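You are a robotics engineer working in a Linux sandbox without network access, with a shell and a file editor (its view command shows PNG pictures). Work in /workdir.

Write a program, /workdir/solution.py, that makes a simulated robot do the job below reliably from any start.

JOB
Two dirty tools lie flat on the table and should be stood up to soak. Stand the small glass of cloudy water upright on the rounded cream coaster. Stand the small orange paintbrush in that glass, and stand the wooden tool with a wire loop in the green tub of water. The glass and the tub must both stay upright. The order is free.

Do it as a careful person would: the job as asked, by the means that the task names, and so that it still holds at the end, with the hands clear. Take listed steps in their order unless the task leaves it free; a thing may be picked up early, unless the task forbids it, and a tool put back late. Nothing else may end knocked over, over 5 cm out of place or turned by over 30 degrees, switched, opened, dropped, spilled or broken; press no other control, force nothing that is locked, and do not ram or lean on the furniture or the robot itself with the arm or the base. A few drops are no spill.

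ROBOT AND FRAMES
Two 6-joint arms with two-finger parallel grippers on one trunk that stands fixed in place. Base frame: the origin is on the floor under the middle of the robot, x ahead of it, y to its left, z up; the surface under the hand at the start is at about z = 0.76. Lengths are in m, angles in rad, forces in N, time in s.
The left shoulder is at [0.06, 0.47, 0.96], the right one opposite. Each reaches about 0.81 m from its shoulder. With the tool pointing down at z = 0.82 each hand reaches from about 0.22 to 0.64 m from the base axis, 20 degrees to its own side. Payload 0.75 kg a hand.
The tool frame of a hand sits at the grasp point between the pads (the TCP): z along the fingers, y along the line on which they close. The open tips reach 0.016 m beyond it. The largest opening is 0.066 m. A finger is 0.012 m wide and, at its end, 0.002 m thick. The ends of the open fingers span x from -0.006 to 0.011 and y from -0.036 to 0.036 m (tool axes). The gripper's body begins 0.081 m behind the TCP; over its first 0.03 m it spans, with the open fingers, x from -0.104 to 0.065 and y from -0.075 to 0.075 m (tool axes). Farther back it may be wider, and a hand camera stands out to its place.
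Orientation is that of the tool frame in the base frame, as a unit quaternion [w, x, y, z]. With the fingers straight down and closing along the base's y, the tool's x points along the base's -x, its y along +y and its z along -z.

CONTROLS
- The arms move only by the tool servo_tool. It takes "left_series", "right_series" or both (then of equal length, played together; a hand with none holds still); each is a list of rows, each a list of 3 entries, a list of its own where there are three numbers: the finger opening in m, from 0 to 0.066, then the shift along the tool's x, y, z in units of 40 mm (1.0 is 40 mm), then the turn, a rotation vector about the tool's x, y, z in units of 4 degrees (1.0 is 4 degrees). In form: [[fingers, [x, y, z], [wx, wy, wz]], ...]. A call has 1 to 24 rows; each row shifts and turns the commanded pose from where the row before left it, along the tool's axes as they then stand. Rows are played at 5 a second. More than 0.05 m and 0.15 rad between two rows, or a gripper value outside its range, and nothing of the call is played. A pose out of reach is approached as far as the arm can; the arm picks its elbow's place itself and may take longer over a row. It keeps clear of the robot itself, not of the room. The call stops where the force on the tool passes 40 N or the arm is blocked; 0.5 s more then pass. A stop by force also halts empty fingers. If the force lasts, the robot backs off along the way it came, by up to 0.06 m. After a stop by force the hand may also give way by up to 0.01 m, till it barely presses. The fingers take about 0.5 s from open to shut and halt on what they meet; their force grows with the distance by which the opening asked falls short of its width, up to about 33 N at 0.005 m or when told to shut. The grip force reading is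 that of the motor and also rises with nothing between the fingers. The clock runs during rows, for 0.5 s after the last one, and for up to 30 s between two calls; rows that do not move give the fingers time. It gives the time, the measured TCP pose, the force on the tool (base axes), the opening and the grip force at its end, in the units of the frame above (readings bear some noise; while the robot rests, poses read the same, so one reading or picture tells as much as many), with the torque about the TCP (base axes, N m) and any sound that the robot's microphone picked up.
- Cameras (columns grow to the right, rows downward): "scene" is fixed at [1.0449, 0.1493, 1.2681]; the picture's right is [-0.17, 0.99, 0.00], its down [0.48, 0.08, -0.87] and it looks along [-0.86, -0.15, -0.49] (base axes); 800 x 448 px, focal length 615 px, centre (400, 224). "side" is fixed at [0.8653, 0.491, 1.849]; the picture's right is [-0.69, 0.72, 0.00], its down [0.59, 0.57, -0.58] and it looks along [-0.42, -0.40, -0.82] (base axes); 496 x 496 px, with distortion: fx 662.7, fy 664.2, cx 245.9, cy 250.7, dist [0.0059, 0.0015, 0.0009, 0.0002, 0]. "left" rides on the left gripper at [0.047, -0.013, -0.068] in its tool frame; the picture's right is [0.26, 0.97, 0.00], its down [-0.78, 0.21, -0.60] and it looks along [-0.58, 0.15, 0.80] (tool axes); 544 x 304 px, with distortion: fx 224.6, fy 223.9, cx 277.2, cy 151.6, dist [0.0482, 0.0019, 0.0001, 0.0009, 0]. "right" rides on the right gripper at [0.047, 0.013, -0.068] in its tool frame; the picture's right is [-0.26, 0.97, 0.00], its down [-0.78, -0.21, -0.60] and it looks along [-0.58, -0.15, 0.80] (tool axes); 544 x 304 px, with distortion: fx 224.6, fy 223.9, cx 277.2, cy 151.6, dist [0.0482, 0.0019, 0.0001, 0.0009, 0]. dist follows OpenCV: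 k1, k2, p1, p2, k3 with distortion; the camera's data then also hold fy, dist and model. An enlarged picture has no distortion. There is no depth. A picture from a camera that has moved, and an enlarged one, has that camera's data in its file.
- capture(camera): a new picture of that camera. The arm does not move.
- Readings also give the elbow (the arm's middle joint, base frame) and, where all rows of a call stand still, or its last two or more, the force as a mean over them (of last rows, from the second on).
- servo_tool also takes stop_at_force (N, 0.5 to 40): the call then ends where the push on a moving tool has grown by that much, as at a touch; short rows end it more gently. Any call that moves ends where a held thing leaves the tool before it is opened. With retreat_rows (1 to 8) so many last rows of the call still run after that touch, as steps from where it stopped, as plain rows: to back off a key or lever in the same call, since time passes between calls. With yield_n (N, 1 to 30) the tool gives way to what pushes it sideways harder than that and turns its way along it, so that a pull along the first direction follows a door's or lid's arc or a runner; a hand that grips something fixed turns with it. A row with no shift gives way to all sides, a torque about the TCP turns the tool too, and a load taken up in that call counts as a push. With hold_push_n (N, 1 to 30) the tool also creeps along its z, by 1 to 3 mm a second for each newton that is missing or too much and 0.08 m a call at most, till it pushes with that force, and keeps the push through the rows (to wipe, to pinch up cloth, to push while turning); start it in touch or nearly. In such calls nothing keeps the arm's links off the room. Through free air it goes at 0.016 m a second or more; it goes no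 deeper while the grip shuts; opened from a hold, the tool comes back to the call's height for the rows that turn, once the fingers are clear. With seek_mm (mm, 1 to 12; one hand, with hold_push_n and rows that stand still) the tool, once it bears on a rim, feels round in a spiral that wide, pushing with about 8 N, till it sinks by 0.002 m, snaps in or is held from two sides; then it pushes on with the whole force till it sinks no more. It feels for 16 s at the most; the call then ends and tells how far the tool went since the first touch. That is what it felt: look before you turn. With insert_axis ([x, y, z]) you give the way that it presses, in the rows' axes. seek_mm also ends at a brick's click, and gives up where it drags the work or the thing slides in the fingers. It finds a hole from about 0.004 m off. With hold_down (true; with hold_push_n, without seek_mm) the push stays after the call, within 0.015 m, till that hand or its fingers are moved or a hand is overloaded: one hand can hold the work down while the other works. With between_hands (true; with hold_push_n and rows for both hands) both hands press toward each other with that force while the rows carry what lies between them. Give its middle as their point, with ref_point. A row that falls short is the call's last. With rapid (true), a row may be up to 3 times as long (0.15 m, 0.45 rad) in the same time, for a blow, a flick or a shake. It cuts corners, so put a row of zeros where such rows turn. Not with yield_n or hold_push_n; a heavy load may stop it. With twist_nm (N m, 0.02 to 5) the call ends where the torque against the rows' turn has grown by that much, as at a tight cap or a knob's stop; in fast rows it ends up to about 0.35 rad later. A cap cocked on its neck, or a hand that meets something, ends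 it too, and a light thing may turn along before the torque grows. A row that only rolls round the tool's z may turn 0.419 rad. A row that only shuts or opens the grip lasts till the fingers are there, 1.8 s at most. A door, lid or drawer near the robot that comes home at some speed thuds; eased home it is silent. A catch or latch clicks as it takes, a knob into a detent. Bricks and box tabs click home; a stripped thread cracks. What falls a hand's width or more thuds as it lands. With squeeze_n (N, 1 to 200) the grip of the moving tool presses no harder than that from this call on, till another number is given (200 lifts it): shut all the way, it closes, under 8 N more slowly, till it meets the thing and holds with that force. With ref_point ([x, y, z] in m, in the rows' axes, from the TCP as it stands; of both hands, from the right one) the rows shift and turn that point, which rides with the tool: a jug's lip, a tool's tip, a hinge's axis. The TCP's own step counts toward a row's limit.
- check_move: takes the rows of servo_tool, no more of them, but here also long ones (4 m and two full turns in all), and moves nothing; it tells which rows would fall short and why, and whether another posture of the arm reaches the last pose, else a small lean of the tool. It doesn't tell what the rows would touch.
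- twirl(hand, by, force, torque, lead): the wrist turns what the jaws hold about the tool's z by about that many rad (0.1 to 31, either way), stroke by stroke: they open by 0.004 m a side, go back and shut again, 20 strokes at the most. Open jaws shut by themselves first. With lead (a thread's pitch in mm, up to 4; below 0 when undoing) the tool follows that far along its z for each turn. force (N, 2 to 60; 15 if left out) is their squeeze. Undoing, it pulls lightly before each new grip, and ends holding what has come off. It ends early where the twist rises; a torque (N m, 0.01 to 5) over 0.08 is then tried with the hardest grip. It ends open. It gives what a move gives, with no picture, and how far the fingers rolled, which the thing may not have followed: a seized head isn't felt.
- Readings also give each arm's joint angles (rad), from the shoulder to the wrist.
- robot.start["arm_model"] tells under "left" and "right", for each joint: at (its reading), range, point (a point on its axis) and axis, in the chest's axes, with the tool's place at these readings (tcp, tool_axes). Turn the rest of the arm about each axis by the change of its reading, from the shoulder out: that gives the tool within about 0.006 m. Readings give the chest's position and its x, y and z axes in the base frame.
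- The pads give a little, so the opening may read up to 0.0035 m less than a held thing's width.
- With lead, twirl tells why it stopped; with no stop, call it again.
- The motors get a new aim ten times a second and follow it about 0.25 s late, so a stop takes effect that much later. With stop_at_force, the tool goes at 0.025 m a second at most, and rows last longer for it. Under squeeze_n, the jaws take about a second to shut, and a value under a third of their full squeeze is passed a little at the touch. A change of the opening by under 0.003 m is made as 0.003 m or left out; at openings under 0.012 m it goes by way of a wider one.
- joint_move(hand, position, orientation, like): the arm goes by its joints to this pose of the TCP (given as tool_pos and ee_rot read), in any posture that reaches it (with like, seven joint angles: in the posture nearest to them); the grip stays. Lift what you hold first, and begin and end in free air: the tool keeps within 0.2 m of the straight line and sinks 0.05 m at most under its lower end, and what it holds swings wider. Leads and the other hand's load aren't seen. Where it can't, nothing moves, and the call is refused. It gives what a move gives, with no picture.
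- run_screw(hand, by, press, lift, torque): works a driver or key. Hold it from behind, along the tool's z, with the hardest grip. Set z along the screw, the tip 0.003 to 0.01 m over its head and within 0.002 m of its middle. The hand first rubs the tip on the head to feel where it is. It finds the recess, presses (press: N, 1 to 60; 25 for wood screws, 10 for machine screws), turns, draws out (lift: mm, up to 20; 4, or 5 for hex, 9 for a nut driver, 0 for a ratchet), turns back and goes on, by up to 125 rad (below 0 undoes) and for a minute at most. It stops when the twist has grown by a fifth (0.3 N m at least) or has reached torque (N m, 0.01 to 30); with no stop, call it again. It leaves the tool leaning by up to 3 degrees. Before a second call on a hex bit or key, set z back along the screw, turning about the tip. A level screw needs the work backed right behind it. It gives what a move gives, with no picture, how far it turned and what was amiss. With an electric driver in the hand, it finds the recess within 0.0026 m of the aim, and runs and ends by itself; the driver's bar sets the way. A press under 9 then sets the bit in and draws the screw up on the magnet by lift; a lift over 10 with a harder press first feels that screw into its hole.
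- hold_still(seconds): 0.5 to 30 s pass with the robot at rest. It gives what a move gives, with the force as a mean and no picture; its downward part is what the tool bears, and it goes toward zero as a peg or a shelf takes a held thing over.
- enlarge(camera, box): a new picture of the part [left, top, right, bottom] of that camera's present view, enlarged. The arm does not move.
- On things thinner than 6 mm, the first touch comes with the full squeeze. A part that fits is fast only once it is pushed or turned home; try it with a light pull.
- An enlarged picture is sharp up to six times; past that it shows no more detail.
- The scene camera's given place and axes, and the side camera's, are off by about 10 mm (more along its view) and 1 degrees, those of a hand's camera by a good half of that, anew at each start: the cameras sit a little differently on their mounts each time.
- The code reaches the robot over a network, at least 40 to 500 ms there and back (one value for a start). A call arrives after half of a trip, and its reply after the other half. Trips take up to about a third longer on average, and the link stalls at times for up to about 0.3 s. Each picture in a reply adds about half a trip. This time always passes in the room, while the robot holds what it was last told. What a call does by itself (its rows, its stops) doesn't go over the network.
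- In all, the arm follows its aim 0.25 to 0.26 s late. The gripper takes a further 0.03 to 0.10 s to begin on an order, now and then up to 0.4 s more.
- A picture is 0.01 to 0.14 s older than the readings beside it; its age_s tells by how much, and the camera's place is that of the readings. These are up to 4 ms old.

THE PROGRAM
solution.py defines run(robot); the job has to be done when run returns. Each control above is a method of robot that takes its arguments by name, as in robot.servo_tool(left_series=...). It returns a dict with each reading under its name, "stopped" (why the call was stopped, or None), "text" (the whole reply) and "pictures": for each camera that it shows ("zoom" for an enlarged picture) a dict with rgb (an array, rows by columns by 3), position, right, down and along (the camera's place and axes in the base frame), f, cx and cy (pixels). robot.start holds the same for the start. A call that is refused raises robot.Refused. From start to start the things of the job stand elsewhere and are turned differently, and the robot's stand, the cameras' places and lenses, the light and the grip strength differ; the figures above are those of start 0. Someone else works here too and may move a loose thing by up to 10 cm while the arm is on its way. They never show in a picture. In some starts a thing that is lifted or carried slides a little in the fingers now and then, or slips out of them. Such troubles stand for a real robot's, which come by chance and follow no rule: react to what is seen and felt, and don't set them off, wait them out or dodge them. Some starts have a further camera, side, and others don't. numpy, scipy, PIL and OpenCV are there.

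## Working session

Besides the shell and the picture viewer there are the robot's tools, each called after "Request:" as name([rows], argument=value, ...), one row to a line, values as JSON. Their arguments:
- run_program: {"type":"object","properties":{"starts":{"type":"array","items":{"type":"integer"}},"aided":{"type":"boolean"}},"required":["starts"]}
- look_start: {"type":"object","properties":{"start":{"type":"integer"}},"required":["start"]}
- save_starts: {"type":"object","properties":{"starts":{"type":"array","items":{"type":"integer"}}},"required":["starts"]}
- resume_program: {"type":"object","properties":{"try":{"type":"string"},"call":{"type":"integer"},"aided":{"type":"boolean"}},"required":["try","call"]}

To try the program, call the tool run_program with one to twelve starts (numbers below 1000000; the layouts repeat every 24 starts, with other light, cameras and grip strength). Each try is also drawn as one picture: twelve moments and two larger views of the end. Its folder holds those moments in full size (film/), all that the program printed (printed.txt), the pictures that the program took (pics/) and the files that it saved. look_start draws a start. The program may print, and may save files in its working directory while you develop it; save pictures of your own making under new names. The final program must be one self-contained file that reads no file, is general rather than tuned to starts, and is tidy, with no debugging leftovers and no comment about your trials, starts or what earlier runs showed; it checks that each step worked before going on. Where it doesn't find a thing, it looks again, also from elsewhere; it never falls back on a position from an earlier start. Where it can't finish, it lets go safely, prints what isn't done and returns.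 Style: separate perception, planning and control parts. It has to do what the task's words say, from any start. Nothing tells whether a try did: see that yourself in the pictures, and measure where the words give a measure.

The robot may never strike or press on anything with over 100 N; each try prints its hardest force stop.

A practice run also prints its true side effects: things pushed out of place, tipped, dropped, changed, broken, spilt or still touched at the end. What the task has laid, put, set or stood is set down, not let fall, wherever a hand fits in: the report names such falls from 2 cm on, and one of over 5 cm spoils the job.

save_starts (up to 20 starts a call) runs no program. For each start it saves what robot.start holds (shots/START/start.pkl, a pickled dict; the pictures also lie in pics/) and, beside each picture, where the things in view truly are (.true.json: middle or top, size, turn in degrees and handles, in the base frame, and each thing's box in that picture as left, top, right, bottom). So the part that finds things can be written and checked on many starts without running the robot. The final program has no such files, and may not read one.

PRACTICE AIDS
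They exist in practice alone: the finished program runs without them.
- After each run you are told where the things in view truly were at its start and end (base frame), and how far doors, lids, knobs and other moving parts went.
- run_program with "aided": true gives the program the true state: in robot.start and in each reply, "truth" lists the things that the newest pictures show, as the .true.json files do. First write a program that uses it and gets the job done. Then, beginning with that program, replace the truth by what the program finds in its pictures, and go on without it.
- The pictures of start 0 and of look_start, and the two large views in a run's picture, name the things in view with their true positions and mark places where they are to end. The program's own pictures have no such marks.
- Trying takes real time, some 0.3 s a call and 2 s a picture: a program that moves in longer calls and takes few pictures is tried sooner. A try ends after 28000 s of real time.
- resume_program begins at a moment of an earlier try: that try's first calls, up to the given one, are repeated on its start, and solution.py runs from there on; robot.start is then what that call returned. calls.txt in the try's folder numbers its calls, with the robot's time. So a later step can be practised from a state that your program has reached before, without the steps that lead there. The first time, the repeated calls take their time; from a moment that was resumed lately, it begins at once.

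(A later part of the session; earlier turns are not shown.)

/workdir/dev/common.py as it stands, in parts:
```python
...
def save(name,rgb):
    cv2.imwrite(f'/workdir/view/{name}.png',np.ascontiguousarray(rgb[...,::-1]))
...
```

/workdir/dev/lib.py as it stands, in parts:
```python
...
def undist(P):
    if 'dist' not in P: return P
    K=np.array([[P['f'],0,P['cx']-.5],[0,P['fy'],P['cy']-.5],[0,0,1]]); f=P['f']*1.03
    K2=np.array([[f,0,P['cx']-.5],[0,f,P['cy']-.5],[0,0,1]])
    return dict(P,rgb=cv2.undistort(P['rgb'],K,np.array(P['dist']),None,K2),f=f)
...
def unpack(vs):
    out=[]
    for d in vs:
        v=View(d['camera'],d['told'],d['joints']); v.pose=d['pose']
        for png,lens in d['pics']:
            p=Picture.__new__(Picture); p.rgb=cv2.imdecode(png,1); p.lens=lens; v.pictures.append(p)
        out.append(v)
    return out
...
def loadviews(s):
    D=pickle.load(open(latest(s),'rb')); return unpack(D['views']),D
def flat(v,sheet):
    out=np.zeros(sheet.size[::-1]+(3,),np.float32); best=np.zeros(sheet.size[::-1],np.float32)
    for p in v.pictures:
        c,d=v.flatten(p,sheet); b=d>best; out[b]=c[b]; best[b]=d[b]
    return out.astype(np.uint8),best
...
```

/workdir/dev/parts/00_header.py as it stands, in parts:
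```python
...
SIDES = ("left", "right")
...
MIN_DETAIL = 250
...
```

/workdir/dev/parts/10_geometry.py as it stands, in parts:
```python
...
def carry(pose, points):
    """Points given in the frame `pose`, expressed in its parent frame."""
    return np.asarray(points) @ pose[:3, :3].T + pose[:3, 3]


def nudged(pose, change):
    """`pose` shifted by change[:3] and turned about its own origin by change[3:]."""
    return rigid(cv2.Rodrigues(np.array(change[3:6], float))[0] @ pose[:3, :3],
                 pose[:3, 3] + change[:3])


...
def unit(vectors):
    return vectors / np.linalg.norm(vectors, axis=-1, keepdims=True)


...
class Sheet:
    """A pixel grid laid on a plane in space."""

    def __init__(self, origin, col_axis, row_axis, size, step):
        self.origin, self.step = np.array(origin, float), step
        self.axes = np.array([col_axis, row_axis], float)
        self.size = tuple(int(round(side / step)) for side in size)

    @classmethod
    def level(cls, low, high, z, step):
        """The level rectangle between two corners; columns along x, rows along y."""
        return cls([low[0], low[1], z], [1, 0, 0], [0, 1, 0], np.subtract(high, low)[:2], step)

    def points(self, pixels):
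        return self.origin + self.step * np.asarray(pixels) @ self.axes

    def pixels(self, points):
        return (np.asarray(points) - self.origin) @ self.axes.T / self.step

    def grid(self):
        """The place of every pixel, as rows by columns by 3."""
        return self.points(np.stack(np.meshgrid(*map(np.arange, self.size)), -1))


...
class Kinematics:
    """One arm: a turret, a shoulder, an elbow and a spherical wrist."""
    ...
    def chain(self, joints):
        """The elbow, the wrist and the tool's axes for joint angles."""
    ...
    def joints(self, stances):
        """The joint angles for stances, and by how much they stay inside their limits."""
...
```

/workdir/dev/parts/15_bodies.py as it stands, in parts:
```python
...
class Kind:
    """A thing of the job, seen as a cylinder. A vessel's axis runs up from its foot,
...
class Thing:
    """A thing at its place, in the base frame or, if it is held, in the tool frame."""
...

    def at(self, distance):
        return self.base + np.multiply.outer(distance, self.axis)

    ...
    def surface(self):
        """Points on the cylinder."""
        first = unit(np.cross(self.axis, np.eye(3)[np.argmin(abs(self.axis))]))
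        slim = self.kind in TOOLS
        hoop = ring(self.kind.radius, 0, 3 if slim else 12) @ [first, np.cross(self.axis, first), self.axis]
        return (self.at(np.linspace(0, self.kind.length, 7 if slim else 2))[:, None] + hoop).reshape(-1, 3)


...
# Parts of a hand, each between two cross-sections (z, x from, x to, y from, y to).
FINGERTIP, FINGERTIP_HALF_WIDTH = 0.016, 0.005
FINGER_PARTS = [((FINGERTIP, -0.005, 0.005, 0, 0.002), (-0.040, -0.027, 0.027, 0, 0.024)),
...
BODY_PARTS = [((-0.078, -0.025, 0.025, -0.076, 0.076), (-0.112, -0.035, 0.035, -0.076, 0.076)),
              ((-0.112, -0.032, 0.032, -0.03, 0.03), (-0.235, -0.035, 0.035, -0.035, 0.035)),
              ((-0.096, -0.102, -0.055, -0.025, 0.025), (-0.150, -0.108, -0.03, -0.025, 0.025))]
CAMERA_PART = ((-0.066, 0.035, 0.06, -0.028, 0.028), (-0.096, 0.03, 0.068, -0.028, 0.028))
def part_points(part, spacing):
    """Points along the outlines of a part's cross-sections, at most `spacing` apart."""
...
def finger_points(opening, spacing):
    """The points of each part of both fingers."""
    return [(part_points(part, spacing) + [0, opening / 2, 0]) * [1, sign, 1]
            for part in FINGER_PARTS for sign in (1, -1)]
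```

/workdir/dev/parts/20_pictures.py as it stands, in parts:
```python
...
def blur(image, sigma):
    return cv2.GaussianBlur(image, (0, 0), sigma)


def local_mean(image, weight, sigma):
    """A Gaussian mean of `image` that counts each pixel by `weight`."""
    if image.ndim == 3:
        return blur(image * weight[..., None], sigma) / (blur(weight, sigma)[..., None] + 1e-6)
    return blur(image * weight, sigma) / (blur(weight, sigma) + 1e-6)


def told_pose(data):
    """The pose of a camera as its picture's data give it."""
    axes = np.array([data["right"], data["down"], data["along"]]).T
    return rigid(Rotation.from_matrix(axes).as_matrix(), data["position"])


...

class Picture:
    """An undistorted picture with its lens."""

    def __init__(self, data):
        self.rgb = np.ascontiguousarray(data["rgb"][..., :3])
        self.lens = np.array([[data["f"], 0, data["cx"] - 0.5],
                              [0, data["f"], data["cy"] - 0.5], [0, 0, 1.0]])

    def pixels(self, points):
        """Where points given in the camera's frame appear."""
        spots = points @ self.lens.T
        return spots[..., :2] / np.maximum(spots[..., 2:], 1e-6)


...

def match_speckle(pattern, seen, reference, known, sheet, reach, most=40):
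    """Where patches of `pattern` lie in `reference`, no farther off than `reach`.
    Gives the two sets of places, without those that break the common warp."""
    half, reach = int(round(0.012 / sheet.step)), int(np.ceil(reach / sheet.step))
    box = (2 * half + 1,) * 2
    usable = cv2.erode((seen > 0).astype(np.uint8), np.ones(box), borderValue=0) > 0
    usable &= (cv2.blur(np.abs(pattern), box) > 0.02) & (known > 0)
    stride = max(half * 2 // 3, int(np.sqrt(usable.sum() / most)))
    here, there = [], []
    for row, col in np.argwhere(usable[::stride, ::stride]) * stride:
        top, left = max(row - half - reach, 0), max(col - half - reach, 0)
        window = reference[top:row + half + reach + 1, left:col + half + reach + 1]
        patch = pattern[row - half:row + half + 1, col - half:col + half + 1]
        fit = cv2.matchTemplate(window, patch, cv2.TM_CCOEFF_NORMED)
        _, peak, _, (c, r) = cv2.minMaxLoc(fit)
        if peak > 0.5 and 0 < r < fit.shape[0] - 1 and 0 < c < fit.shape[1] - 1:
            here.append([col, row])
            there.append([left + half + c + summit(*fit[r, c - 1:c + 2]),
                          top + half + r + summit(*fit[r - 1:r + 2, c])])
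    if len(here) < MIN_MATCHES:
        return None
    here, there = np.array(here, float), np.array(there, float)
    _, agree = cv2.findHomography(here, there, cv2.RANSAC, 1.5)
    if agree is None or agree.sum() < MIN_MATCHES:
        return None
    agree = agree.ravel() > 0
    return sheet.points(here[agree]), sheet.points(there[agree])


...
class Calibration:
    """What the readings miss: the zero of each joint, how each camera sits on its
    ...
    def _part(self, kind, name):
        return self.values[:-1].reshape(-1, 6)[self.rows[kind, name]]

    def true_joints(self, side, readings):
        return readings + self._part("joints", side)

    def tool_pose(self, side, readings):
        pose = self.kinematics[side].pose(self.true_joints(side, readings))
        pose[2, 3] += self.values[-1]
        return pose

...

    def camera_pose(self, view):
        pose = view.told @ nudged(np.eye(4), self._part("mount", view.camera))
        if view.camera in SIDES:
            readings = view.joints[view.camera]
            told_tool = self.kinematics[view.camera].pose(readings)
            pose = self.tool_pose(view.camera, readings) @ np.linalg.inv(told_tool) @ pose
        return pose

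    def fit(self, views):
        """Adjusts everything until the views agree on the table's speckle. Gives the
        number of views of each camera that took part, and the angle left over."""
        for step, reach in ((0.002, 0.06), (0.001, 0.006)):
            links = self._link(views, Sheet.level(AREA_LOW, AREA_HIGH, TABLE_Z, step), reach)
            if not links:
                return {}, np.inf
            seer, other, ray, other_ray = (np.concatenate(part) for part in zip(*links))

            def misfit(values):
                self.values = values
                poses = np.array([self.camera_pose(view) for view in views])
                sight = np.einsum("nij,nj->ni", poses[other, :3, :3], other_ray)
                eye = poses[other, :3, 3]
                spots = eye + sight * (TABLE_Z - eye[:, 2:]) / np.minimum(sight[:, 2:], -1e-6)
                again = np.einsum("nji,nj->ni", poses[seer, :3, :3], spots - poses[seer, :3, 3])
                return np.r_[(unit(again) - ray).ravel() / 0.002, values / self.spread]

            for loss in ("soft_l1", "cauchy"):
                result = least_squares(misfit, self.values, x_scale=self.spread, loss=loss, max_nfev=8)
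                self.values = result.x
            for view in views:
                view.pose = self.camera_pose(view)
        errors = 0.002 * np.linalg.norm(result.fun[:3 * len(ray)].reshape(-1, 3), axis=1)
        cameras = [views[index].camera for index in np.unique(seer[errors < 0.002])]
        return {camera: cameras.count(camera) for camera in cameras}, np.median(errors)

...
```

```bash
cd /workdir/dev; cat parts/60_control.py recorder.py e4.py lib.py common.py build.sh
```

```text
# =============================================================================
# Control
# =============================================================================

class Arm:
    """Moves one arm through true stances, allowing for its calibration and friction."""

    # How far a joint's aim must lead it to move it toward larger or smaller angles.
    LEAD_UP = np.array([0.002, 0.009, 0.007, 0.003, 0.002, 0.004])
    LEAD_DOWN = np.array([-0.001, -0.020, -0.007, -0.005, -0.007, -0.002])
    ROWS_PER_CALL = 24

    def __init__(self, rig, side):
        self.rig, self.side = rig, side
        self.kinematics = rig.kinematics[side]
        self.opening = WIDE_OPEN
        self.aim = self.readings
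        self.lead = np.zeros(6)

    @property
    def readings(self):
        return np.array(self.rig.reply[f"{self.side}_joint angles"])[Kinematics.REAL_JOINTS]

    @property
    def pose(self):
        return self.rig.calibration.tool_pose(self.side, self.readings)

    @property
    def stance(self):
        pose = self.pose
        azimuth = np.arctan2(-pose[0, 1], pose[1, 1])
        tilt = np.arctan2(pose[:3, 2] @ heading(azimuth), -pose[2, 2])
        return self.kinematics.unwound([*pose[:3, 3], azimuth, tilt])

    @property
    def width(self):
        return self.rig.reply[f"{self.side}_gripper_width"]

    def follow(self, route, pace=1.0, opening=None):
        """Goes through the stances of `route` in turn, easing in and out."""
        self.opening = self.opening if opening is None else opening
        corners = np.array([self.stance, *self.kinematics.unwound(route)])
        legs = np.diff(corners, axis=0)
        rows = np.maximum(np.linalg.norm(legs[:, :3], axis=1) / 0.022,
                          np.linalg.norm(legs[:, 3:], axis=1) / 0.085) / pace
        reached = np.r_[0, np.cumsum(rows + 1e-9)]
        calls = int(np.ceil(reached[-1] / (self.ROWS_PER_CALL - 4)))
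        length = reached[-1] / calls
        count = int(np.ceil(length)) + (3 if length > 2 else 1)
        speeds = np.minimum(np.minimum(np.arange(count) + 1, count - np.arange(count)), 2.5)
        for call in range(calls):
            marks = length * (call + np.cumsum(speeds) / speeds.sum())
            stances = np.stack([np.interp(marks, reached, column) for column in corners.T], 1)
            self._play(self._aims(stances))

    def settle(self, stance, tolerance=0.0012):
        """Corrects what friction left of the way to `stance`."""
        for _ in range(4):
            if np.linalg.norm(self.pose[:3, 3] - stance[:3]) < tolerance:
                return
            self._play(self._aims([stance]) * 2)

    def grip(self, opening, **options):
        self.opening = opening
        self._play([self.aim] * 3, **options)

    def _aims(self, stances):
        """Joint aims that bring the tool to each stance despite the joints' friction."""
        at, aims = self.readings, []
        lead = self.aim - at
        for wanted in self.rig.calibration.readings_for(self.side, stances):
            up, down = wanted - at > 0.0008, wanted - at < -0.0008
            lead = np.where(up, np.maximum(lead, self.LEAD_UP), lead)
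            lead = np.where(down, np.minimum(lead, self.LEAD_DOWN), lead)
            lead = np.clip(lead, 2 * self.LEAD_DOWN - 0.01, 2 * self.LEAD_UP + 0.01)
            at = np.where(up | down, wanted, at)
            aims.append(wanted + lead)
        return aims

    def _play(self, aims, **options):
        rows, before = [], self.kinematics.pose(self.aim)
        for aim in aims:
            after = self.kinematics.pose(aim)
            step = pose_change(np.eye(4), np.linalg.inv(before) @ after)
            rows.append([float(self.opening), (step[:3] / 0.04).tolist(), (np.degrees(step[3:]) / 4).tolist()])
            before = after
        reply = self.rig.call("servo_tool", **{f"{self.side}_series": rows}, **options)
        self.aim = self.readings if reply["stopped"] else aims[-1]
        if reply["stopped"]:
            raise Setback(f"the {self.side} arm stopped: {reply['stopped']}")


class Rig:
    """The robot: its two arms, its cameras and their calibration."""

    def __init__(self, robot):
        self.robot, self.reply = robot, robot.start
        self.lenses = robot.start["pictures"]
        self.fixed_cameras = [name for name in self.lenses if name not in SIDES]
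        self.kinematics = {side: Kinematics(robot.start["arm_model"][side], robot.start["chest position"])
                           for side in SIDES}
        self.calibration = Calibration(self.kinematics, self.lenses)
        self.arms = {side: Arm(self, side) for side in SIDES}
        self.mounts = {side: np.linalg.inv(self.arms[side].pose) @ told_pose(self.lenses[side]) for side in SIDES}

    def call(self, control, **arguments):
        self.reply = getattr(self.robot, control)(**arguments)
        return self.reply

    def look(self, camera, points, detail):
        """A view of as many of the points as the camera can see, enlarged to about
        `detail` pixels per metre and cut into several pictures if need be."""
        joints = {side: arm.readings for side, arm in self.arms.items()}
        lens = self.lenses[camera]
        told = (self.kinematics[camera].pose(joints[camera]) @ self.mounts[camera]
                if camera in SIDES else told_pose(lens))
        view = View(camera, told, joints)
        view.pose = self.calibration.camera_pose(view)
        for box in zoom_boxes(lens, view.local(points), detail):
            data = self.robot.enlarge(camera=camera, box=box)["pictures"]["zoom"]
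            view.pictures.append(Picture(data))
            view.told = told_pose(data)
        view.pose = self.calibration.camera_pose(view)
        return view


import pickle as _pickle, time as _time
class Recorder:
    def __init__(s,robot):
        s.robot=robot; s.start=robot.start; s.Refused=robot.Refused; s.log=[('start',{},robot.start)]
    def __getattr__(s,name):
        def f(**k):
            r=getattr(s.robot,name)(**k); s.log.append((name,k,r))
            if 'truth' in r: s.truth.update({t['name']:t for t in r['truth']})
            return r
        return f
    truth={}
NOTES=[]
def note(*a): NOTES.append(' '.join(np.array2string(x,precision=4,suppress_small=True,max_line_width=200) if isinstance(x,np.ndarray) else ('%.4f'%x if isinstance(x,float) else str(x)) for x in a))
def pack(views):
    return [dict(camera=v.camera,told=v.told,pose=v.pose,joints=v.joints,pics=[(cv2.imencode('.png',p.rgb)[1],p.lens) for p in v.pictures]) for v in views]
def dump(name,x): _pickle.dump(x,open(name,'wb'))
SURVEY=[(0.28,0.10,1.02,10,-14),(0.41,0.10,1.02,25,-5),(0.50,0.10,0.99,-20,18),(0.46,0.12,0.98,-120,12),(0.44,0.14,1.0,-175,-15),(0.30,0.08,0.99,-85,-8),(0.36,0.2,0.98,-55,28)]
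def run(robot):
    robot=Recorder(robot); robot.truth.update({t['name']:t for t in robot.start.get('truth',[])}); rig=Rig(robot)
    area=np.c_[lattice(np.linspace(0.2,0.74,19),np.linspace(-0.38,0.32,24)),np.full(19*24,TABLE_Z)]
    mir=lambda side,s:np.array([s[0],s[1],s[2],np.radians(s[3]),np.radians(s[4])])*([1,1,1,1,1] if side=='left' else [1,-1,1,-1,1])
    HOME=(0.32,0.38,1.08,-30,0)
    for side,arm in rig.arms.items(): arm.follow([mir(side,HOME)])
    views=[rig.look(c,area,1700) for c in rig.fixed_cameras]; lag=[]
    for side,arm in rig.arms.items():
        for s in SURVEY:
            s=mir(side,s); q0=arm.readings; arm.follow([s]); q1=arm.readings; rig.call('hold_still',seconds=0.5)
            note(side,arm.kinematics.joints(s)[1],(arm.stance-s)[:3]*1e3,(arm.readings-q1)*1e3)
            views.append(rig.look(side,area,1200))
        arm.follow([mir(side,HOME)])
    t=_time.time(); note(rig.calibration.fit(views),_time.time()-t)
    note(rig.calibration.values[:-1].reshape(-1,6)*1e3,rig.calibration.values[-1])
    dump('views.pkl',dict(views=pack(views),truth=dict(robot.truth),start={k:v for k,v in robot.start.items()},values=rig.calibration.values))
    rng=np.random.default_rng(1)
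    for side,arm in rig.arms.items():
        arm.follow([mir(side,SURVEY[0])])
        for i in range(8):
            while True:
                s=mir(side,[rng.uniform(0.3,0.55),rng.uniform(-0.05,0.2),0.94,rng.uniform(-150,50),rng.uniform(-25,45)])
                way=np.linspace(arm.stance,s+[0,0,0.05,0,0],12)
                if arm.kinematics.joints(np.r_[way,[s]])[1].min()>0.08: break
            arm.follow([s+[0,0,0.05,0,0]]); e0=(arm.stance-s)[:3]*1e3-[0,0,50]
            a0=arm.aim; q0=arm.readings
            arm.follow([s],pace=0.5); e1=(arm.stance-s)[:3]*1e3; lag.append((side,q0,arm.readings,arm.aim)); n=len(robot.log)
            arm.settle(s); e2=(arm.stance-s)[:3]*1e3; n=len(robot.log)-n
            rig.call('hold_still',seconds=3); e3=(arm.stance-s)[:3]*1e3
            note(side,e0.round(1),e1.round(1),n,e2.round(1),e3.round(1),np.degrees(arm.stance-s)[3:].round(1))
            q0=arm.readings; arm.follow([s+[0,0,0.04,0,0]],pace=0.5); lag.append((side,q0,arm.readings,arm.aim))
        arm.follow([mir(side,SURVEY[0]),mir(side,HOME)])
    dump('lag.pkl',lag); open('notes.txt','w').write('\n'.join(NOTES))
import glob
exec(''.join(open(f).read()+'\n\n' for f in sorted(glob.glob('/workdir/dev/parts/*.py'))))
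from common import *
def pose_of(P): 
    R=np.array([P['right'],P['down'],P['along']]).T
    return rigid(Rotation.from_matrix(R).as_matrix(),P['position'])
def undist(P):
    if 'dist' not in P: return P
    K=np.array([[P['f'],0,P['cx']-.5],[0,P['fy'],P['cy']-.5],[0,0,1]]); f=P['f']*1.03
    K2=np.array([[f,0,P['cx']-.5],[0,f,P['cy']-.5],[0,0,1]])
    return dict(P,rgb=cv2.undistort(P['rgb'],K,np.array(P['dist']),None,K2),f=f)
def tool_of(r,h):
    q=r[h+'_ee_rot']; return rigid(Rotation.from_quat(q[1:]+q[:1]).as_matrix(),r[h+'_tool_pos'])
def unpack(vs):
    out=[]
    for d in vs:
        v=View(d['camera'],d['told'],d['joints']); v.pose=d['pose']
        for png,lens in d['pics']:
            p=Picture.__new__(Picture); p.rgb=cv2.imdecode(png,1); p.lens=lens; v.pictures.append(p)
        out.append(v)
    return out
def latest(s,name='views.pkl'): return sorted(glob.glob(f'/workdir/runs/*_start{s}/{name}'))[-1]
def loadviews(s):
    D=pickle.load(open(latest(s),'rb')); return unpack(D['views']),D
def flat(v,sheet):
    out=np.zeros(sheet.size[::-1]+(3,),np.float32); best=np.zeros(sheet.size[::-1],np.float32)
    for p in v.pictures:
        c,d=v.flatten(p,sheet); b=d>best; out[b]=c[b]; best[b]=d[b]
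    return out.astype(np.uint8),best
NAMES={'small glass':GLASS,'round clay coaster':COASTER,'small paintbrush':BRUSH,'wire loop tool':LOOP_TOOL,'clay reclaim tub':TUB}
def true_things(T):
    out={}
    for n,k in NAMES.items():
        t=T[n]; c=np.array(t['centre'])
        if k in TOOLS:
            ax=-heading(np.radians(t['yaw'])); c[2]=TABLE_Z+k.radius; out[k]=Thing(k,c-ax*k.length/2,ax)
        else: out[k]=Thing(k,np.r_[c[:2],t['foot_top_z'][0]],np.array([0,0,1.]))
    return out
def clutter_pic(c):
    H=((c.field<0).sum(0)*c.CELL); im=cv2.applyColorMap(np.clip(H/0.15*255,0,255).astype(np.uint8),cv2.COLORMAP_JET)[...,::-1].copy()
    im[H==0]=60; im[c.room>0]=200
    return cv2.resize(im,None,fx=4,fy=4,interpolation=cv2.INTER_NEAREST)
import pickle, json, glob, numpy as np, cv2, os
def load(s):
    d=pickle.load(open(f'/workdir/shots/{s}/start.pkl','rb'))
    th={}
    allth=[]
    for f in sorted(glob.glob(f'/workdir/shots/{s}/pics/*.true.json')):
        for t in json.load(open(f))['things']:
            if t['name'] not in th: th[t['name']]=t
    return d,th
def save(name,rgb):
    cv2.imwrite(f'/workdir/view/{name}.png',np.ascontiguousarray(rgb[...,::-1]))
def grid(ims,n):
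    h=max(i.shape[0] for i in ims); w=max(i.shape[1] for i in ims)
    ims=[np.pad(i,((0,h-i.shape[0]),(0,w-i.shape[1]),(0,0))) for i in ims]
    while len(ims)%n: ims.append(np.zeros_like(ims[0]))
    return np.vstack([np.hstack(ims[i:i+n]) for i in range(0,len(ims),n)])
def label(im,t):
    im=np.ascontiguousarray(im).copy()
    cv2.putText(im,str(t),(3,16),0,0.55,(0,0,0),3); cv2.putText(im,str(t),(3,16),0,0.55,(255,255,0),1); return im
#!/bin/bash
# build.sh [extra files]: parts + extras -> solution.py
cd /workdir/dev; python3 - "$@" <<'P'
import sys,glob
open('/workdir/solution.py','w').write('\n\n\n'.join(open(f).read().strip('\n') for f in sorted(glob.glob('parts/*.py'))+sys.argv[1:])+'\n')
P
python3 -m py_compile /workdir/solution.py; rm -rf /workdir/__pycache__
```

View /workdir/start0/pics/000_scene.png

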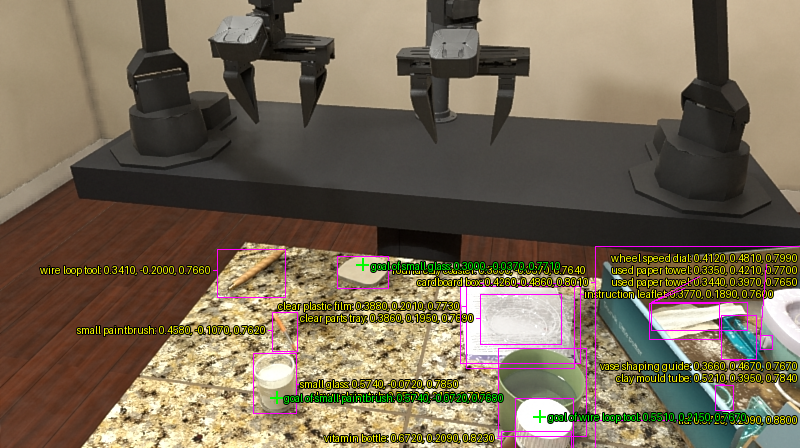

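View /workdir/start0/pics/000_side.png

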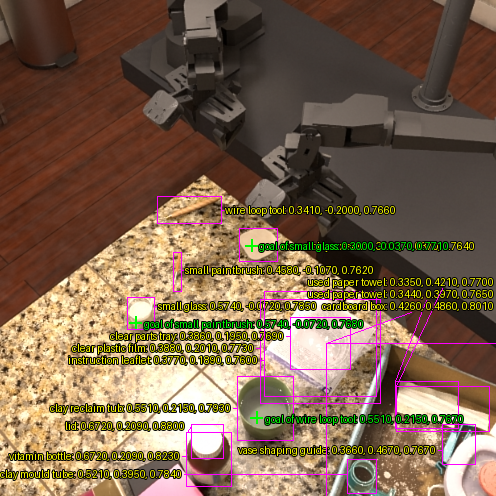

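```bash
cd /workdir; ls runs; cat shots/0/pics/*scene*.true.json | head -c 3000; echo; cat dev/a4.py
```

```text
003_start0
004_start0
004_start2
004_start4
005_start1
006_start3
007_start3
{"time_s": 0.0, "things": [{"name": "small glass", "centre": [0.574, -0.072, 0.785], "size": [0.045, 0.044, 0.05], "yaw": -102.0, "tilt": 0, "foot_top_z": [0.76, 0.81], "box": [253, 353, 296, 413]}, {"name": "round clay coaster", "centre": [0.3, -0.037, 0.764], "size": [0.07, 0.07, 0.008], "yaw": 163.0, "tilt": 0, "foot_top_z": [0.76, 0.768], "box": [337, 256, 388, 288]}, {"name": "small paintbrush", "centre": [0.458, -0.107, 0.762], "size": [0.087, 0.006, 0.005], "yaw": 39.0, "tilt": 0, "foot_top_z": [0.76, 0.765], "box": [272, 312, 297, 351]}, {"name": "wire loop tool", "centre": [0.341, -0.2, 0.766], "size": [0.144, 0.014, 0.012], "yaw": -19.0, "tilt": 0, "foot_top_z": [0.76, 0.772], "box": [217, 249, 285, 297]}, {"name": "clay reclaim tub", "centre": [0.551, 0.215, 0.793], "size": [0.09, 0.088, 0.065], "yaw": 170.0, "tilt": 0, "foot_top_z": [0.76, 0.825], "box": [498, 348, 586, 436]}, {"name": "clear plastic film", "centre": [0.388, 0.201, 0.773], "corners": [[0.486, 0.248, 0.76], [0.304, 0.271, 0.76], [0.291, 0.151, 0.76], [0.472, 0.131, 0.76]], "top_z": 0.78, "own_corners": [[0.304, 0.271, 0.76], [0.291, 0.151, 0.76], [0.472, 0.131, 0.76], [0.486, 0.248, 0.76]], "lies_open": 0.99, "box": [466, 283, 574, 368]}, {"name": "clear parts tray", "centre": [0.386, 0.195, 0.769], "size": [0.104, 0.101, 0.017], "yaw": -90.0, "tilt": 0, "foot_top_z": [0.76, 0.777], "box": [480, 294, 561, 344]}, {"name": "instruction leaflet", "centre": [0.377, 0.189, 0.76], "corners": [[0.466, 0.132, 0.76], [0.446, 0.27, 0.76], [0.288, 0.247, 0.76], [0.308, 0.109, 0.76]], "top_z": 0.76, "own_corners": [[0.288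, 0.247, 0.76], [0.308, 0.109, 0.76], [0.466, 0.132, 0.76], [0.446, 0.27, 0.76]], "lies_open": 1.0, "box": [460, 286, 580, 363]}, {"name": "lid", "centre": [0.672, 0.209, 0.88], "size": [0.045, 0.045, 0.019], "yaw": -96.0, "tilt": 0, "foot_top_z": [0.87, 0.889], "box": [515, 398, 573, 448]}, {"name": "used paper towel", "centre": [0.344, 0.397, 0.765], "corners": [[0.392, 0.366, 0.763], [0.347, 0.454, 0.764], [0.296, 0.427, 0.763], [0.342, 0.34, 0.765]], "top_z": 0.767, "own_corners": [[0.296, 0.427, 0.763], [0.342, 0.34, 0.765], [0.392, 0.366, 0.763], [0.347, 0.454, 0.764]], "lies_open": 1.0, "box": [649, 303, 719, 339]}, {"name": "used paper towel", "centre": [0.335, 0.421, 0.77], "corners": [[0.379, 0.359, 0.771], [0.317, 0.497, 0.771], [0.29, 0.483, 0.769], [0.352, 0.345, 0.768]], "top_z": 0.774, "own_corners": [[0.29, 0.483, 0.769], [0.352, 0.345, 0.768], [0.379, 0.359, 0.771], [0.317, 0.497, 0.771]], "lies_open": 0.9, "box": [651, 302, 747, 330]}, {"name": "vitamin bottle", "centre": [0.672, 0.209, 0.823], "size": [0.067, 0.067, 0.126], "yaw": -96.0, "tilt": 0, "foot_top_z": [0.76, 0.886], "box": [501, 431, 571, 448]}, {"name": "clay mould tube", "centre": [0.521, 0.395, 0.784], "size": [0.043, 0.042, 0.042], "yaw": -90.0, "tilt": 0, "foot_top_z": [0.763, 0.805], "box": [715, 385, 733, 410]}, {"name": "vase shaping guide", "centre": [0.366, 0.467, 0.767], "s
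from lib import *
vs,D=loadviews(3); T=D['truth']; print([(v.camera,len(v.pictures)) for v in vs])
ims=[]
for n,L,z in(('small paintbrush',0.12,0.7625),('wire loop tool',0.17,0.766)):
    t=T[n]; d=heading(np.radians(t['yaw'])); e=heading(np.radians(t['yaw']+90)); c=np.array(t['centre']); c[2]=z
    sh=Sheet(c-d*0.085-e*0.015,d,e,(0.17,0.03),0.0002)
    fl=sorted([flat(v,sh) for v in vs],key=lambda x:-(x[1]*(x[0].mean(2)>50)).mean())
    for im,_ in fl[:2]:
        im=im.copy()
        for k in range(-80,81,10): cv2.line(im,(425+k*5,0),(425+k*5,14 if k else 30),(255,0,255),1)
        cv2.line(im,(0,75),(30,75),(255,0,255),1); ims.append(im)
A=grid(ims,2)
ims=[]
for n,r,h in(('small glass',0.0225,0.05),('clay reclaim tub',0.045,0.065)):
  for v in vs[:2]:
    c=np.array(T[n]['centre']); c[2]=0.76; d=c-v.pose[:3,3]; d[2]=0; d=unit(d); e=np.cross(d,[0,0,1]); a=unit(c-v.pose[:3,3]); dn=np.cross(a,e); s=r*3.6
    sh=Sheet(c+[0,0,h/2]-e*s/2-dn*s/2,e,dn,(s,s),s/425); im,_=flat(v,sh); im=im.copy()
    for rr,z in((r,h),(r*0.9,0)):
        P=c+ring(rr,z,24); o=v.pose[:3,3]; Q=o+(P-o)*((c+[0,0,h/2]-o)@a/((P-o)@a))[:,None]
        for p in sh.pixels(Q): cv2.circle(im,tuple(int(round(x)) for x in p),1,(255,0,0),-1)
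    ims.append(im)
B=grid(ims,4)
ims=[]
for v in vs[:2]:
    P=D['start']['pictures'][v.camera]; P=undist(P); p=Picture(P); im=(255*(p.rgb/255)**0.6).astype(np.uint8)
    for x,z,col in((0.16,0.833,(255,0,0)),(0.16,0.79,(0,255,0))):
        for q in p.pixels(v.local([[x,y,z] for y in np.arange(-0.6,0.61,0.05)])): cv2.circle(im,tuple(int(round(x)) for x in q),2,col,-1)
    ims.append(im)
save('t',grid([A,B,grid(ims,2)],1)[np.r_[0:300,496:496+425,992:992+496]])
```

```bash
cd /workdir/dev; python3 - <<'P'
import re
s=open('parts/20_pictures.py').read()
a=s.index('class Picture:'); b=s.index('def match_speckle')
new='''def lens_matrix(f, cx, cy):
    return np.array([[f, 0, cx - 0.5], [0, f, cy - 0.5], [0, 0, 1.0]])


def stitch(tiles):
    """Joins enlarged pictures taken from one place, evening out their exposure.
    Gives the picture, the mask of its filled pixels and its lens."""
    f = max(tile["f"] for tile in tiles)
    corners = np.array([(np.array([(0, 0), tile["rgb"].shape[1::-1]]) - [tile["cx"], tile["cy"]]) * f / tile["f"]
                        for tile in tiles])
    low, high = corners.min((0, 1)), corners.max((0, 1))
    lens, size = lens_matrix(f, *-low), tuple(np.ceil(high - low).astype(int))
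    image, filled = np.zeros(size[::-1] + (3,), np.float32), np.zeros(size[::-1], bool)
    for tile in tiles:
        warp = (lens @ np.linalg.inv(lens_matrix(tile["f"], tile["cx"], tile["cy"])))[:2]
        colours = np.ascontiguousarray(tile["rgb"][..., :3])
        inside = cv2.warpAffine((colours.max(2) > 0).astype(np.float32), warp, size) > 0.99
        colours = cv2.warpAffine(colours, warp, size).astype(np.float32)
        shared = inside & filled
        if shared.sum() > 100:
            colours *= (image[shared].mean() + 1) / (colours[shared].mean() + 1)
        image[inside & ~filled] = colours[inside & ~filled]
        filled |= inside
    return image, filled, lens


class View:
    """What one camera saw from one place."""

    def __init__(self, camera, tiles, joints, openings):
        self.camera = camera
        self.told = told_pose(tiles[-1])    # the camera's pose by the readings: x right, y down, z along
        self.pose = self.told               # its true pose, as far as known
        self.joints, self.openings = joints, openings
        self.image, self.filled, self.lens = stitch(tiles)
        self.clear = self.filled            # the pixels that the robot itself doesn't cover

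    def local(self, points):
        return carry(np.linalg.inv(self.pose), points)

    def pixels(self, points):
        spots = self.local(points) @ self.lens.T
        return spots[..., :2] / np.maximum(spots[..., 2:], 1e-6)

    def mask_of(self, shapes):
        """The pixels covered by convex shapes, each given by its points."""
        mask = np.zeros(self.filled.shape, np.uint8)
        for points in shapes:
            points = points[self.local(points)[:, 2] > 0.01]
            if len(points) > 2:
                cv2.fillConvexPoly(mask, cv2.convexHull(np.round(self.pixels(points)).astype(np.int32)), 1)
        return mask > 0

    def flatten(self, sheet):
        """The view as if painted on the sheet: its colours, and its pixels per
        metre there (zero where it shows nothing of the sheet)."""
        to_camera = np.c_[self.pose[:3, :3].T @ sheet.axes.T * sheet.step, self.local(sheet.origin)]
        warp = self.lens @ to_camera
        flags = cv2.INTER_LINEAR | cv2.WARP_INVERSE_MAP
        cols, rows = (np.arange(n, dtype=np.float32) for n in sheet.size)
        depth = to_camera[2, 0] * cols + to_camera[2, 1] * rows[:, None] + to_camera[2, 2]
        inside = cv2.warpPerspective(self.clear * np.uint8(255), warp, sheet.size, flags=flags) == 255
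        inside &= depth > 0.02
        detail = np.sqrt(abs(np.linalg.det(warp)) / np.maximum(depth, 0.02) ** 3) / sheet.step
        excess = np.median(detail[inside]) * sheet.step if inside.any() else 0
        colours = blur(self.image, 0.4 * excess) if excess > 1.3 else self.image
        return cv2.warpPerspective(colours, warp, sheet.size, flags=flags), (detail * inside).astype(np.float32)

    def speckle(self, sheet):
        """The fine pattern of light and dark on the sheet, free of lighting and
        exposure, and where it is seen."""
        colours, detail = self.flatten(sheet)
        seen = (detail > MIN_DETAIL).astype(np.float32)
        grey = local_mean(colours.mean(2), seen, max(0.0007 / sheet.step, 0.5))
        level = local_mean(grey, seen, 0.004 / sheet.step)
        return seen * np.clip((grey - level) / (level + 40), -0.35, 0.35), seen


'''
s=s[:a]+new+s[b:]
s=s.replace('''    def camera_pose(self, view):
        pose = view.told @ nudged(np.eye(4), self._part("mount", view.camera))
        if view.camera in SIDES:
            readings = view.joints[view.camera]
            told_tool = self.kinematics[view.camera].pose(readings)
            pose = self.tool_pose(view.camera, readings) @ np.linalg.inv(told_tool) @ pose
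        return pose
''','''    def camera_pose(self, camera, told, joints):
        """A camera's true pose, from its told pose and the readings of both arms."""
        pose = told @ nudged(np.eye(4), self._part("mount", camera))
        if camera in SIDES:
            told_tool = self.kinematics[camera].pose(joints[camera])
            pose = self.tool_pose(camera, joints[camera]) @ np.linalg.inv(told_tool) @ pose
        return pose

    def arm_shapes(self, side, readings, opening):
        """An arm as convex shapes, each given by its points."""
        kinematics, pose = self.kinematics[side], self.tool_pose(side, readings)
        elbow, wrist, _ = kinematics.chain(self.true_joints(side, readings))
        links = [Thing.between(*ends, LINK_RADIUS).surface() for ends in ((kinematics.shoulder, elbow), (elbow, wrist))]
        return links + [carry(pose, part) for part in finger_points(opening, 0.01) + body_points(side, 0.02)]

    def place(self, view):
        """Gives a view its true pose and marks where the arms block it."""
        view.pose = self.camera_pose(view.camera, view.told, view.joints)
        shapes = []
        for side in SIDES:
            arm = self.arm_shapes(side, view.joints[side], view.openings[side])
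            shapes += arm[2:6] if side == view.camera else arm
        view.clear = view.filled & ~view.mask_of(shapes)
''')
s=s.replace('''np.array([self.camera_pose(view) for view in views])''','''np.array([self.camera_pose(view.camera, view.told, view.joints) for view in views])''')
s=s.replace('''                view.pose = self.camera_pose(view)
''','''                self.place(view)
''')
open('parts/20_pictures.py','w').write(s)

s=open('parts/15_bodies.py').read()
s=s.replace('''    def at(self, distance):''','''    @classmethod
    def between(cls, start, end, radius):
        """A plain cylinder."""
        return cls(Kind("cylinder", np.linalg.norm(end - start), radius), start, unit(end - start))

    def at(self, distance):''')
s=s.replace("FINGERTIP, FINGERTIP_HALF_WIDTH","LINK_RADIUS = 0.035\nFINGERTIP, FINGERTIP_HALF_WIDTH",1)
s+='''

def body_points(side, spacing):
    """The points of each other part of a hand."""
    return [part_points(part, spacing) for part in BODY_PARTS + [CAMERA_PART]]
'''
open('parts/15_bodies.py','w').write(s)

s=open('lib.py').read()
a=s.index('def unpack'); b=s.index('def latest')
s=s[:a]+'''def unpack(vs):
    out=[]
    for d in vs:
        R=d['told']; tiles=[dict(rgb=cv2.imdecode(png,1),f=l[0,0],cx=l[0,2]+.5,cy=l[1,2]+.5,right=R[:3,0],down=R[:3,1],along=R[:3,2],position=R[:3,3]) for png,l in d['pics']]
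        v=View(d['camera'],tiles,d['joints'],d.get('openings',dict(left=0.066,right=0.066))); v.pose=d['pose']; v.ntiles=len(tiles)
        out.append(v)
    return out
def calib_of(D):
    st=D['start']; c=Calibration({s:Kinematics(st['arm_model'][s],st['chest position']) for s in SIDES},st['pictures']); c.values=D['values'].copy(); return c
def u8(x): return np.clip(x,0,255).astype(np.uint8)
def fit_to(im,w,h):
    k=min(w/im.shape[1],h/im.shape[0]); return cv2.resize(im,None,fx=k,fy=k,interpolation=cv2.INTER_AREA)
'''+s[b:]
a=s.index('def flat('); b=s.index('NAMES=')
s=s[:a]+'''def flat(v,sheet):
    c,d=v.flatten(sheet); return u8(c*(d>0)[...,None]),d
'''+s[b:]
open('lib.py','w').write(s)
P
cat > a5.py <<'P'
from lib import *
import time
t=time.time(); vs,D=loadviews(3); print(time.time()-t,[(v.ntiles,v.image.shape[:2]) for v in vs]); c=calib_of(D)
print(c.kinematics['left'].limits)
ims=[]
for v in [vs[3],vs[11]]:
    c.place(v); im=u8(255*(v.image/255)**0.6); e=cv2.morphologyEx(v.clear.astype(np.uint8),cv2.MORPH_GRADIENT,np.ones((3,3)))>0; im[e]=(255,0,255); ims.append(fit_to(im,800,450))
st=D['start']; J={s:np.array(st[s+'_joint angles'])[Kinematics.REAL_JOINTS] for s in SIDES}
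for cam,box in(('scene',(150,0,650,280)),('side',(60,0,460,300))):
    v=View(cam,[undist(st['pictures'][cam])],J,dict(left=.066,right=.066)); c.place(v)
    im=cv2.resize(u8(255*(v.image/255)**0.5),None,fx=2,fy=2)
    for s in SIDES:
        for sh in c.arm_shapes(s,J[s],0.066):
            cv2.polylines(im,[cv2.convexHull(np.round(v.pixels(sh)*2+.5).astype(np.int32))],True,(255,0,255),1)
    ims.append(fit_to(im[2*box[1]:2*box[3],2*box[0]:2*box[2]],800,600))
save('t',np.vstack([grid(ims[:2],2),np.pad(grid(ims[2:],2),((0,0),(0,10),(0,0)))[:,:grid(ims[:2],2).shape[1]]]) if grid(ims[2:],2).shape[1]+10>=grid(ims[:2],2).shape[1] else grid(ims,2))
P
python3 a5.py
```

```text
1.1653127670288086 [(4, (622, 1481)), (4, (677, 919)), (4, (568, 843)), (4, (532, 1015)), (2, (313, 1012)), (4, (515, 1016)), (4, (571, 932)), (4, (570, 820)), (4, (421, 1005)), (4, (569, 882)), (4, (536, 1011)), (2, (308, 1003)), (4, (494, 1016)), (4, (571, 994)), (4, (570, 824)), (4, (406, 1009))]
[[-3.05433     3.05433   ]
 [-1.81514     1.22173   ]
 [ 0.39607433  3.10669   ]
 [-1.9         1.9       ]
 [ 0.2         2.19911   ]
 [-3.05433     3.05433   ]]
```

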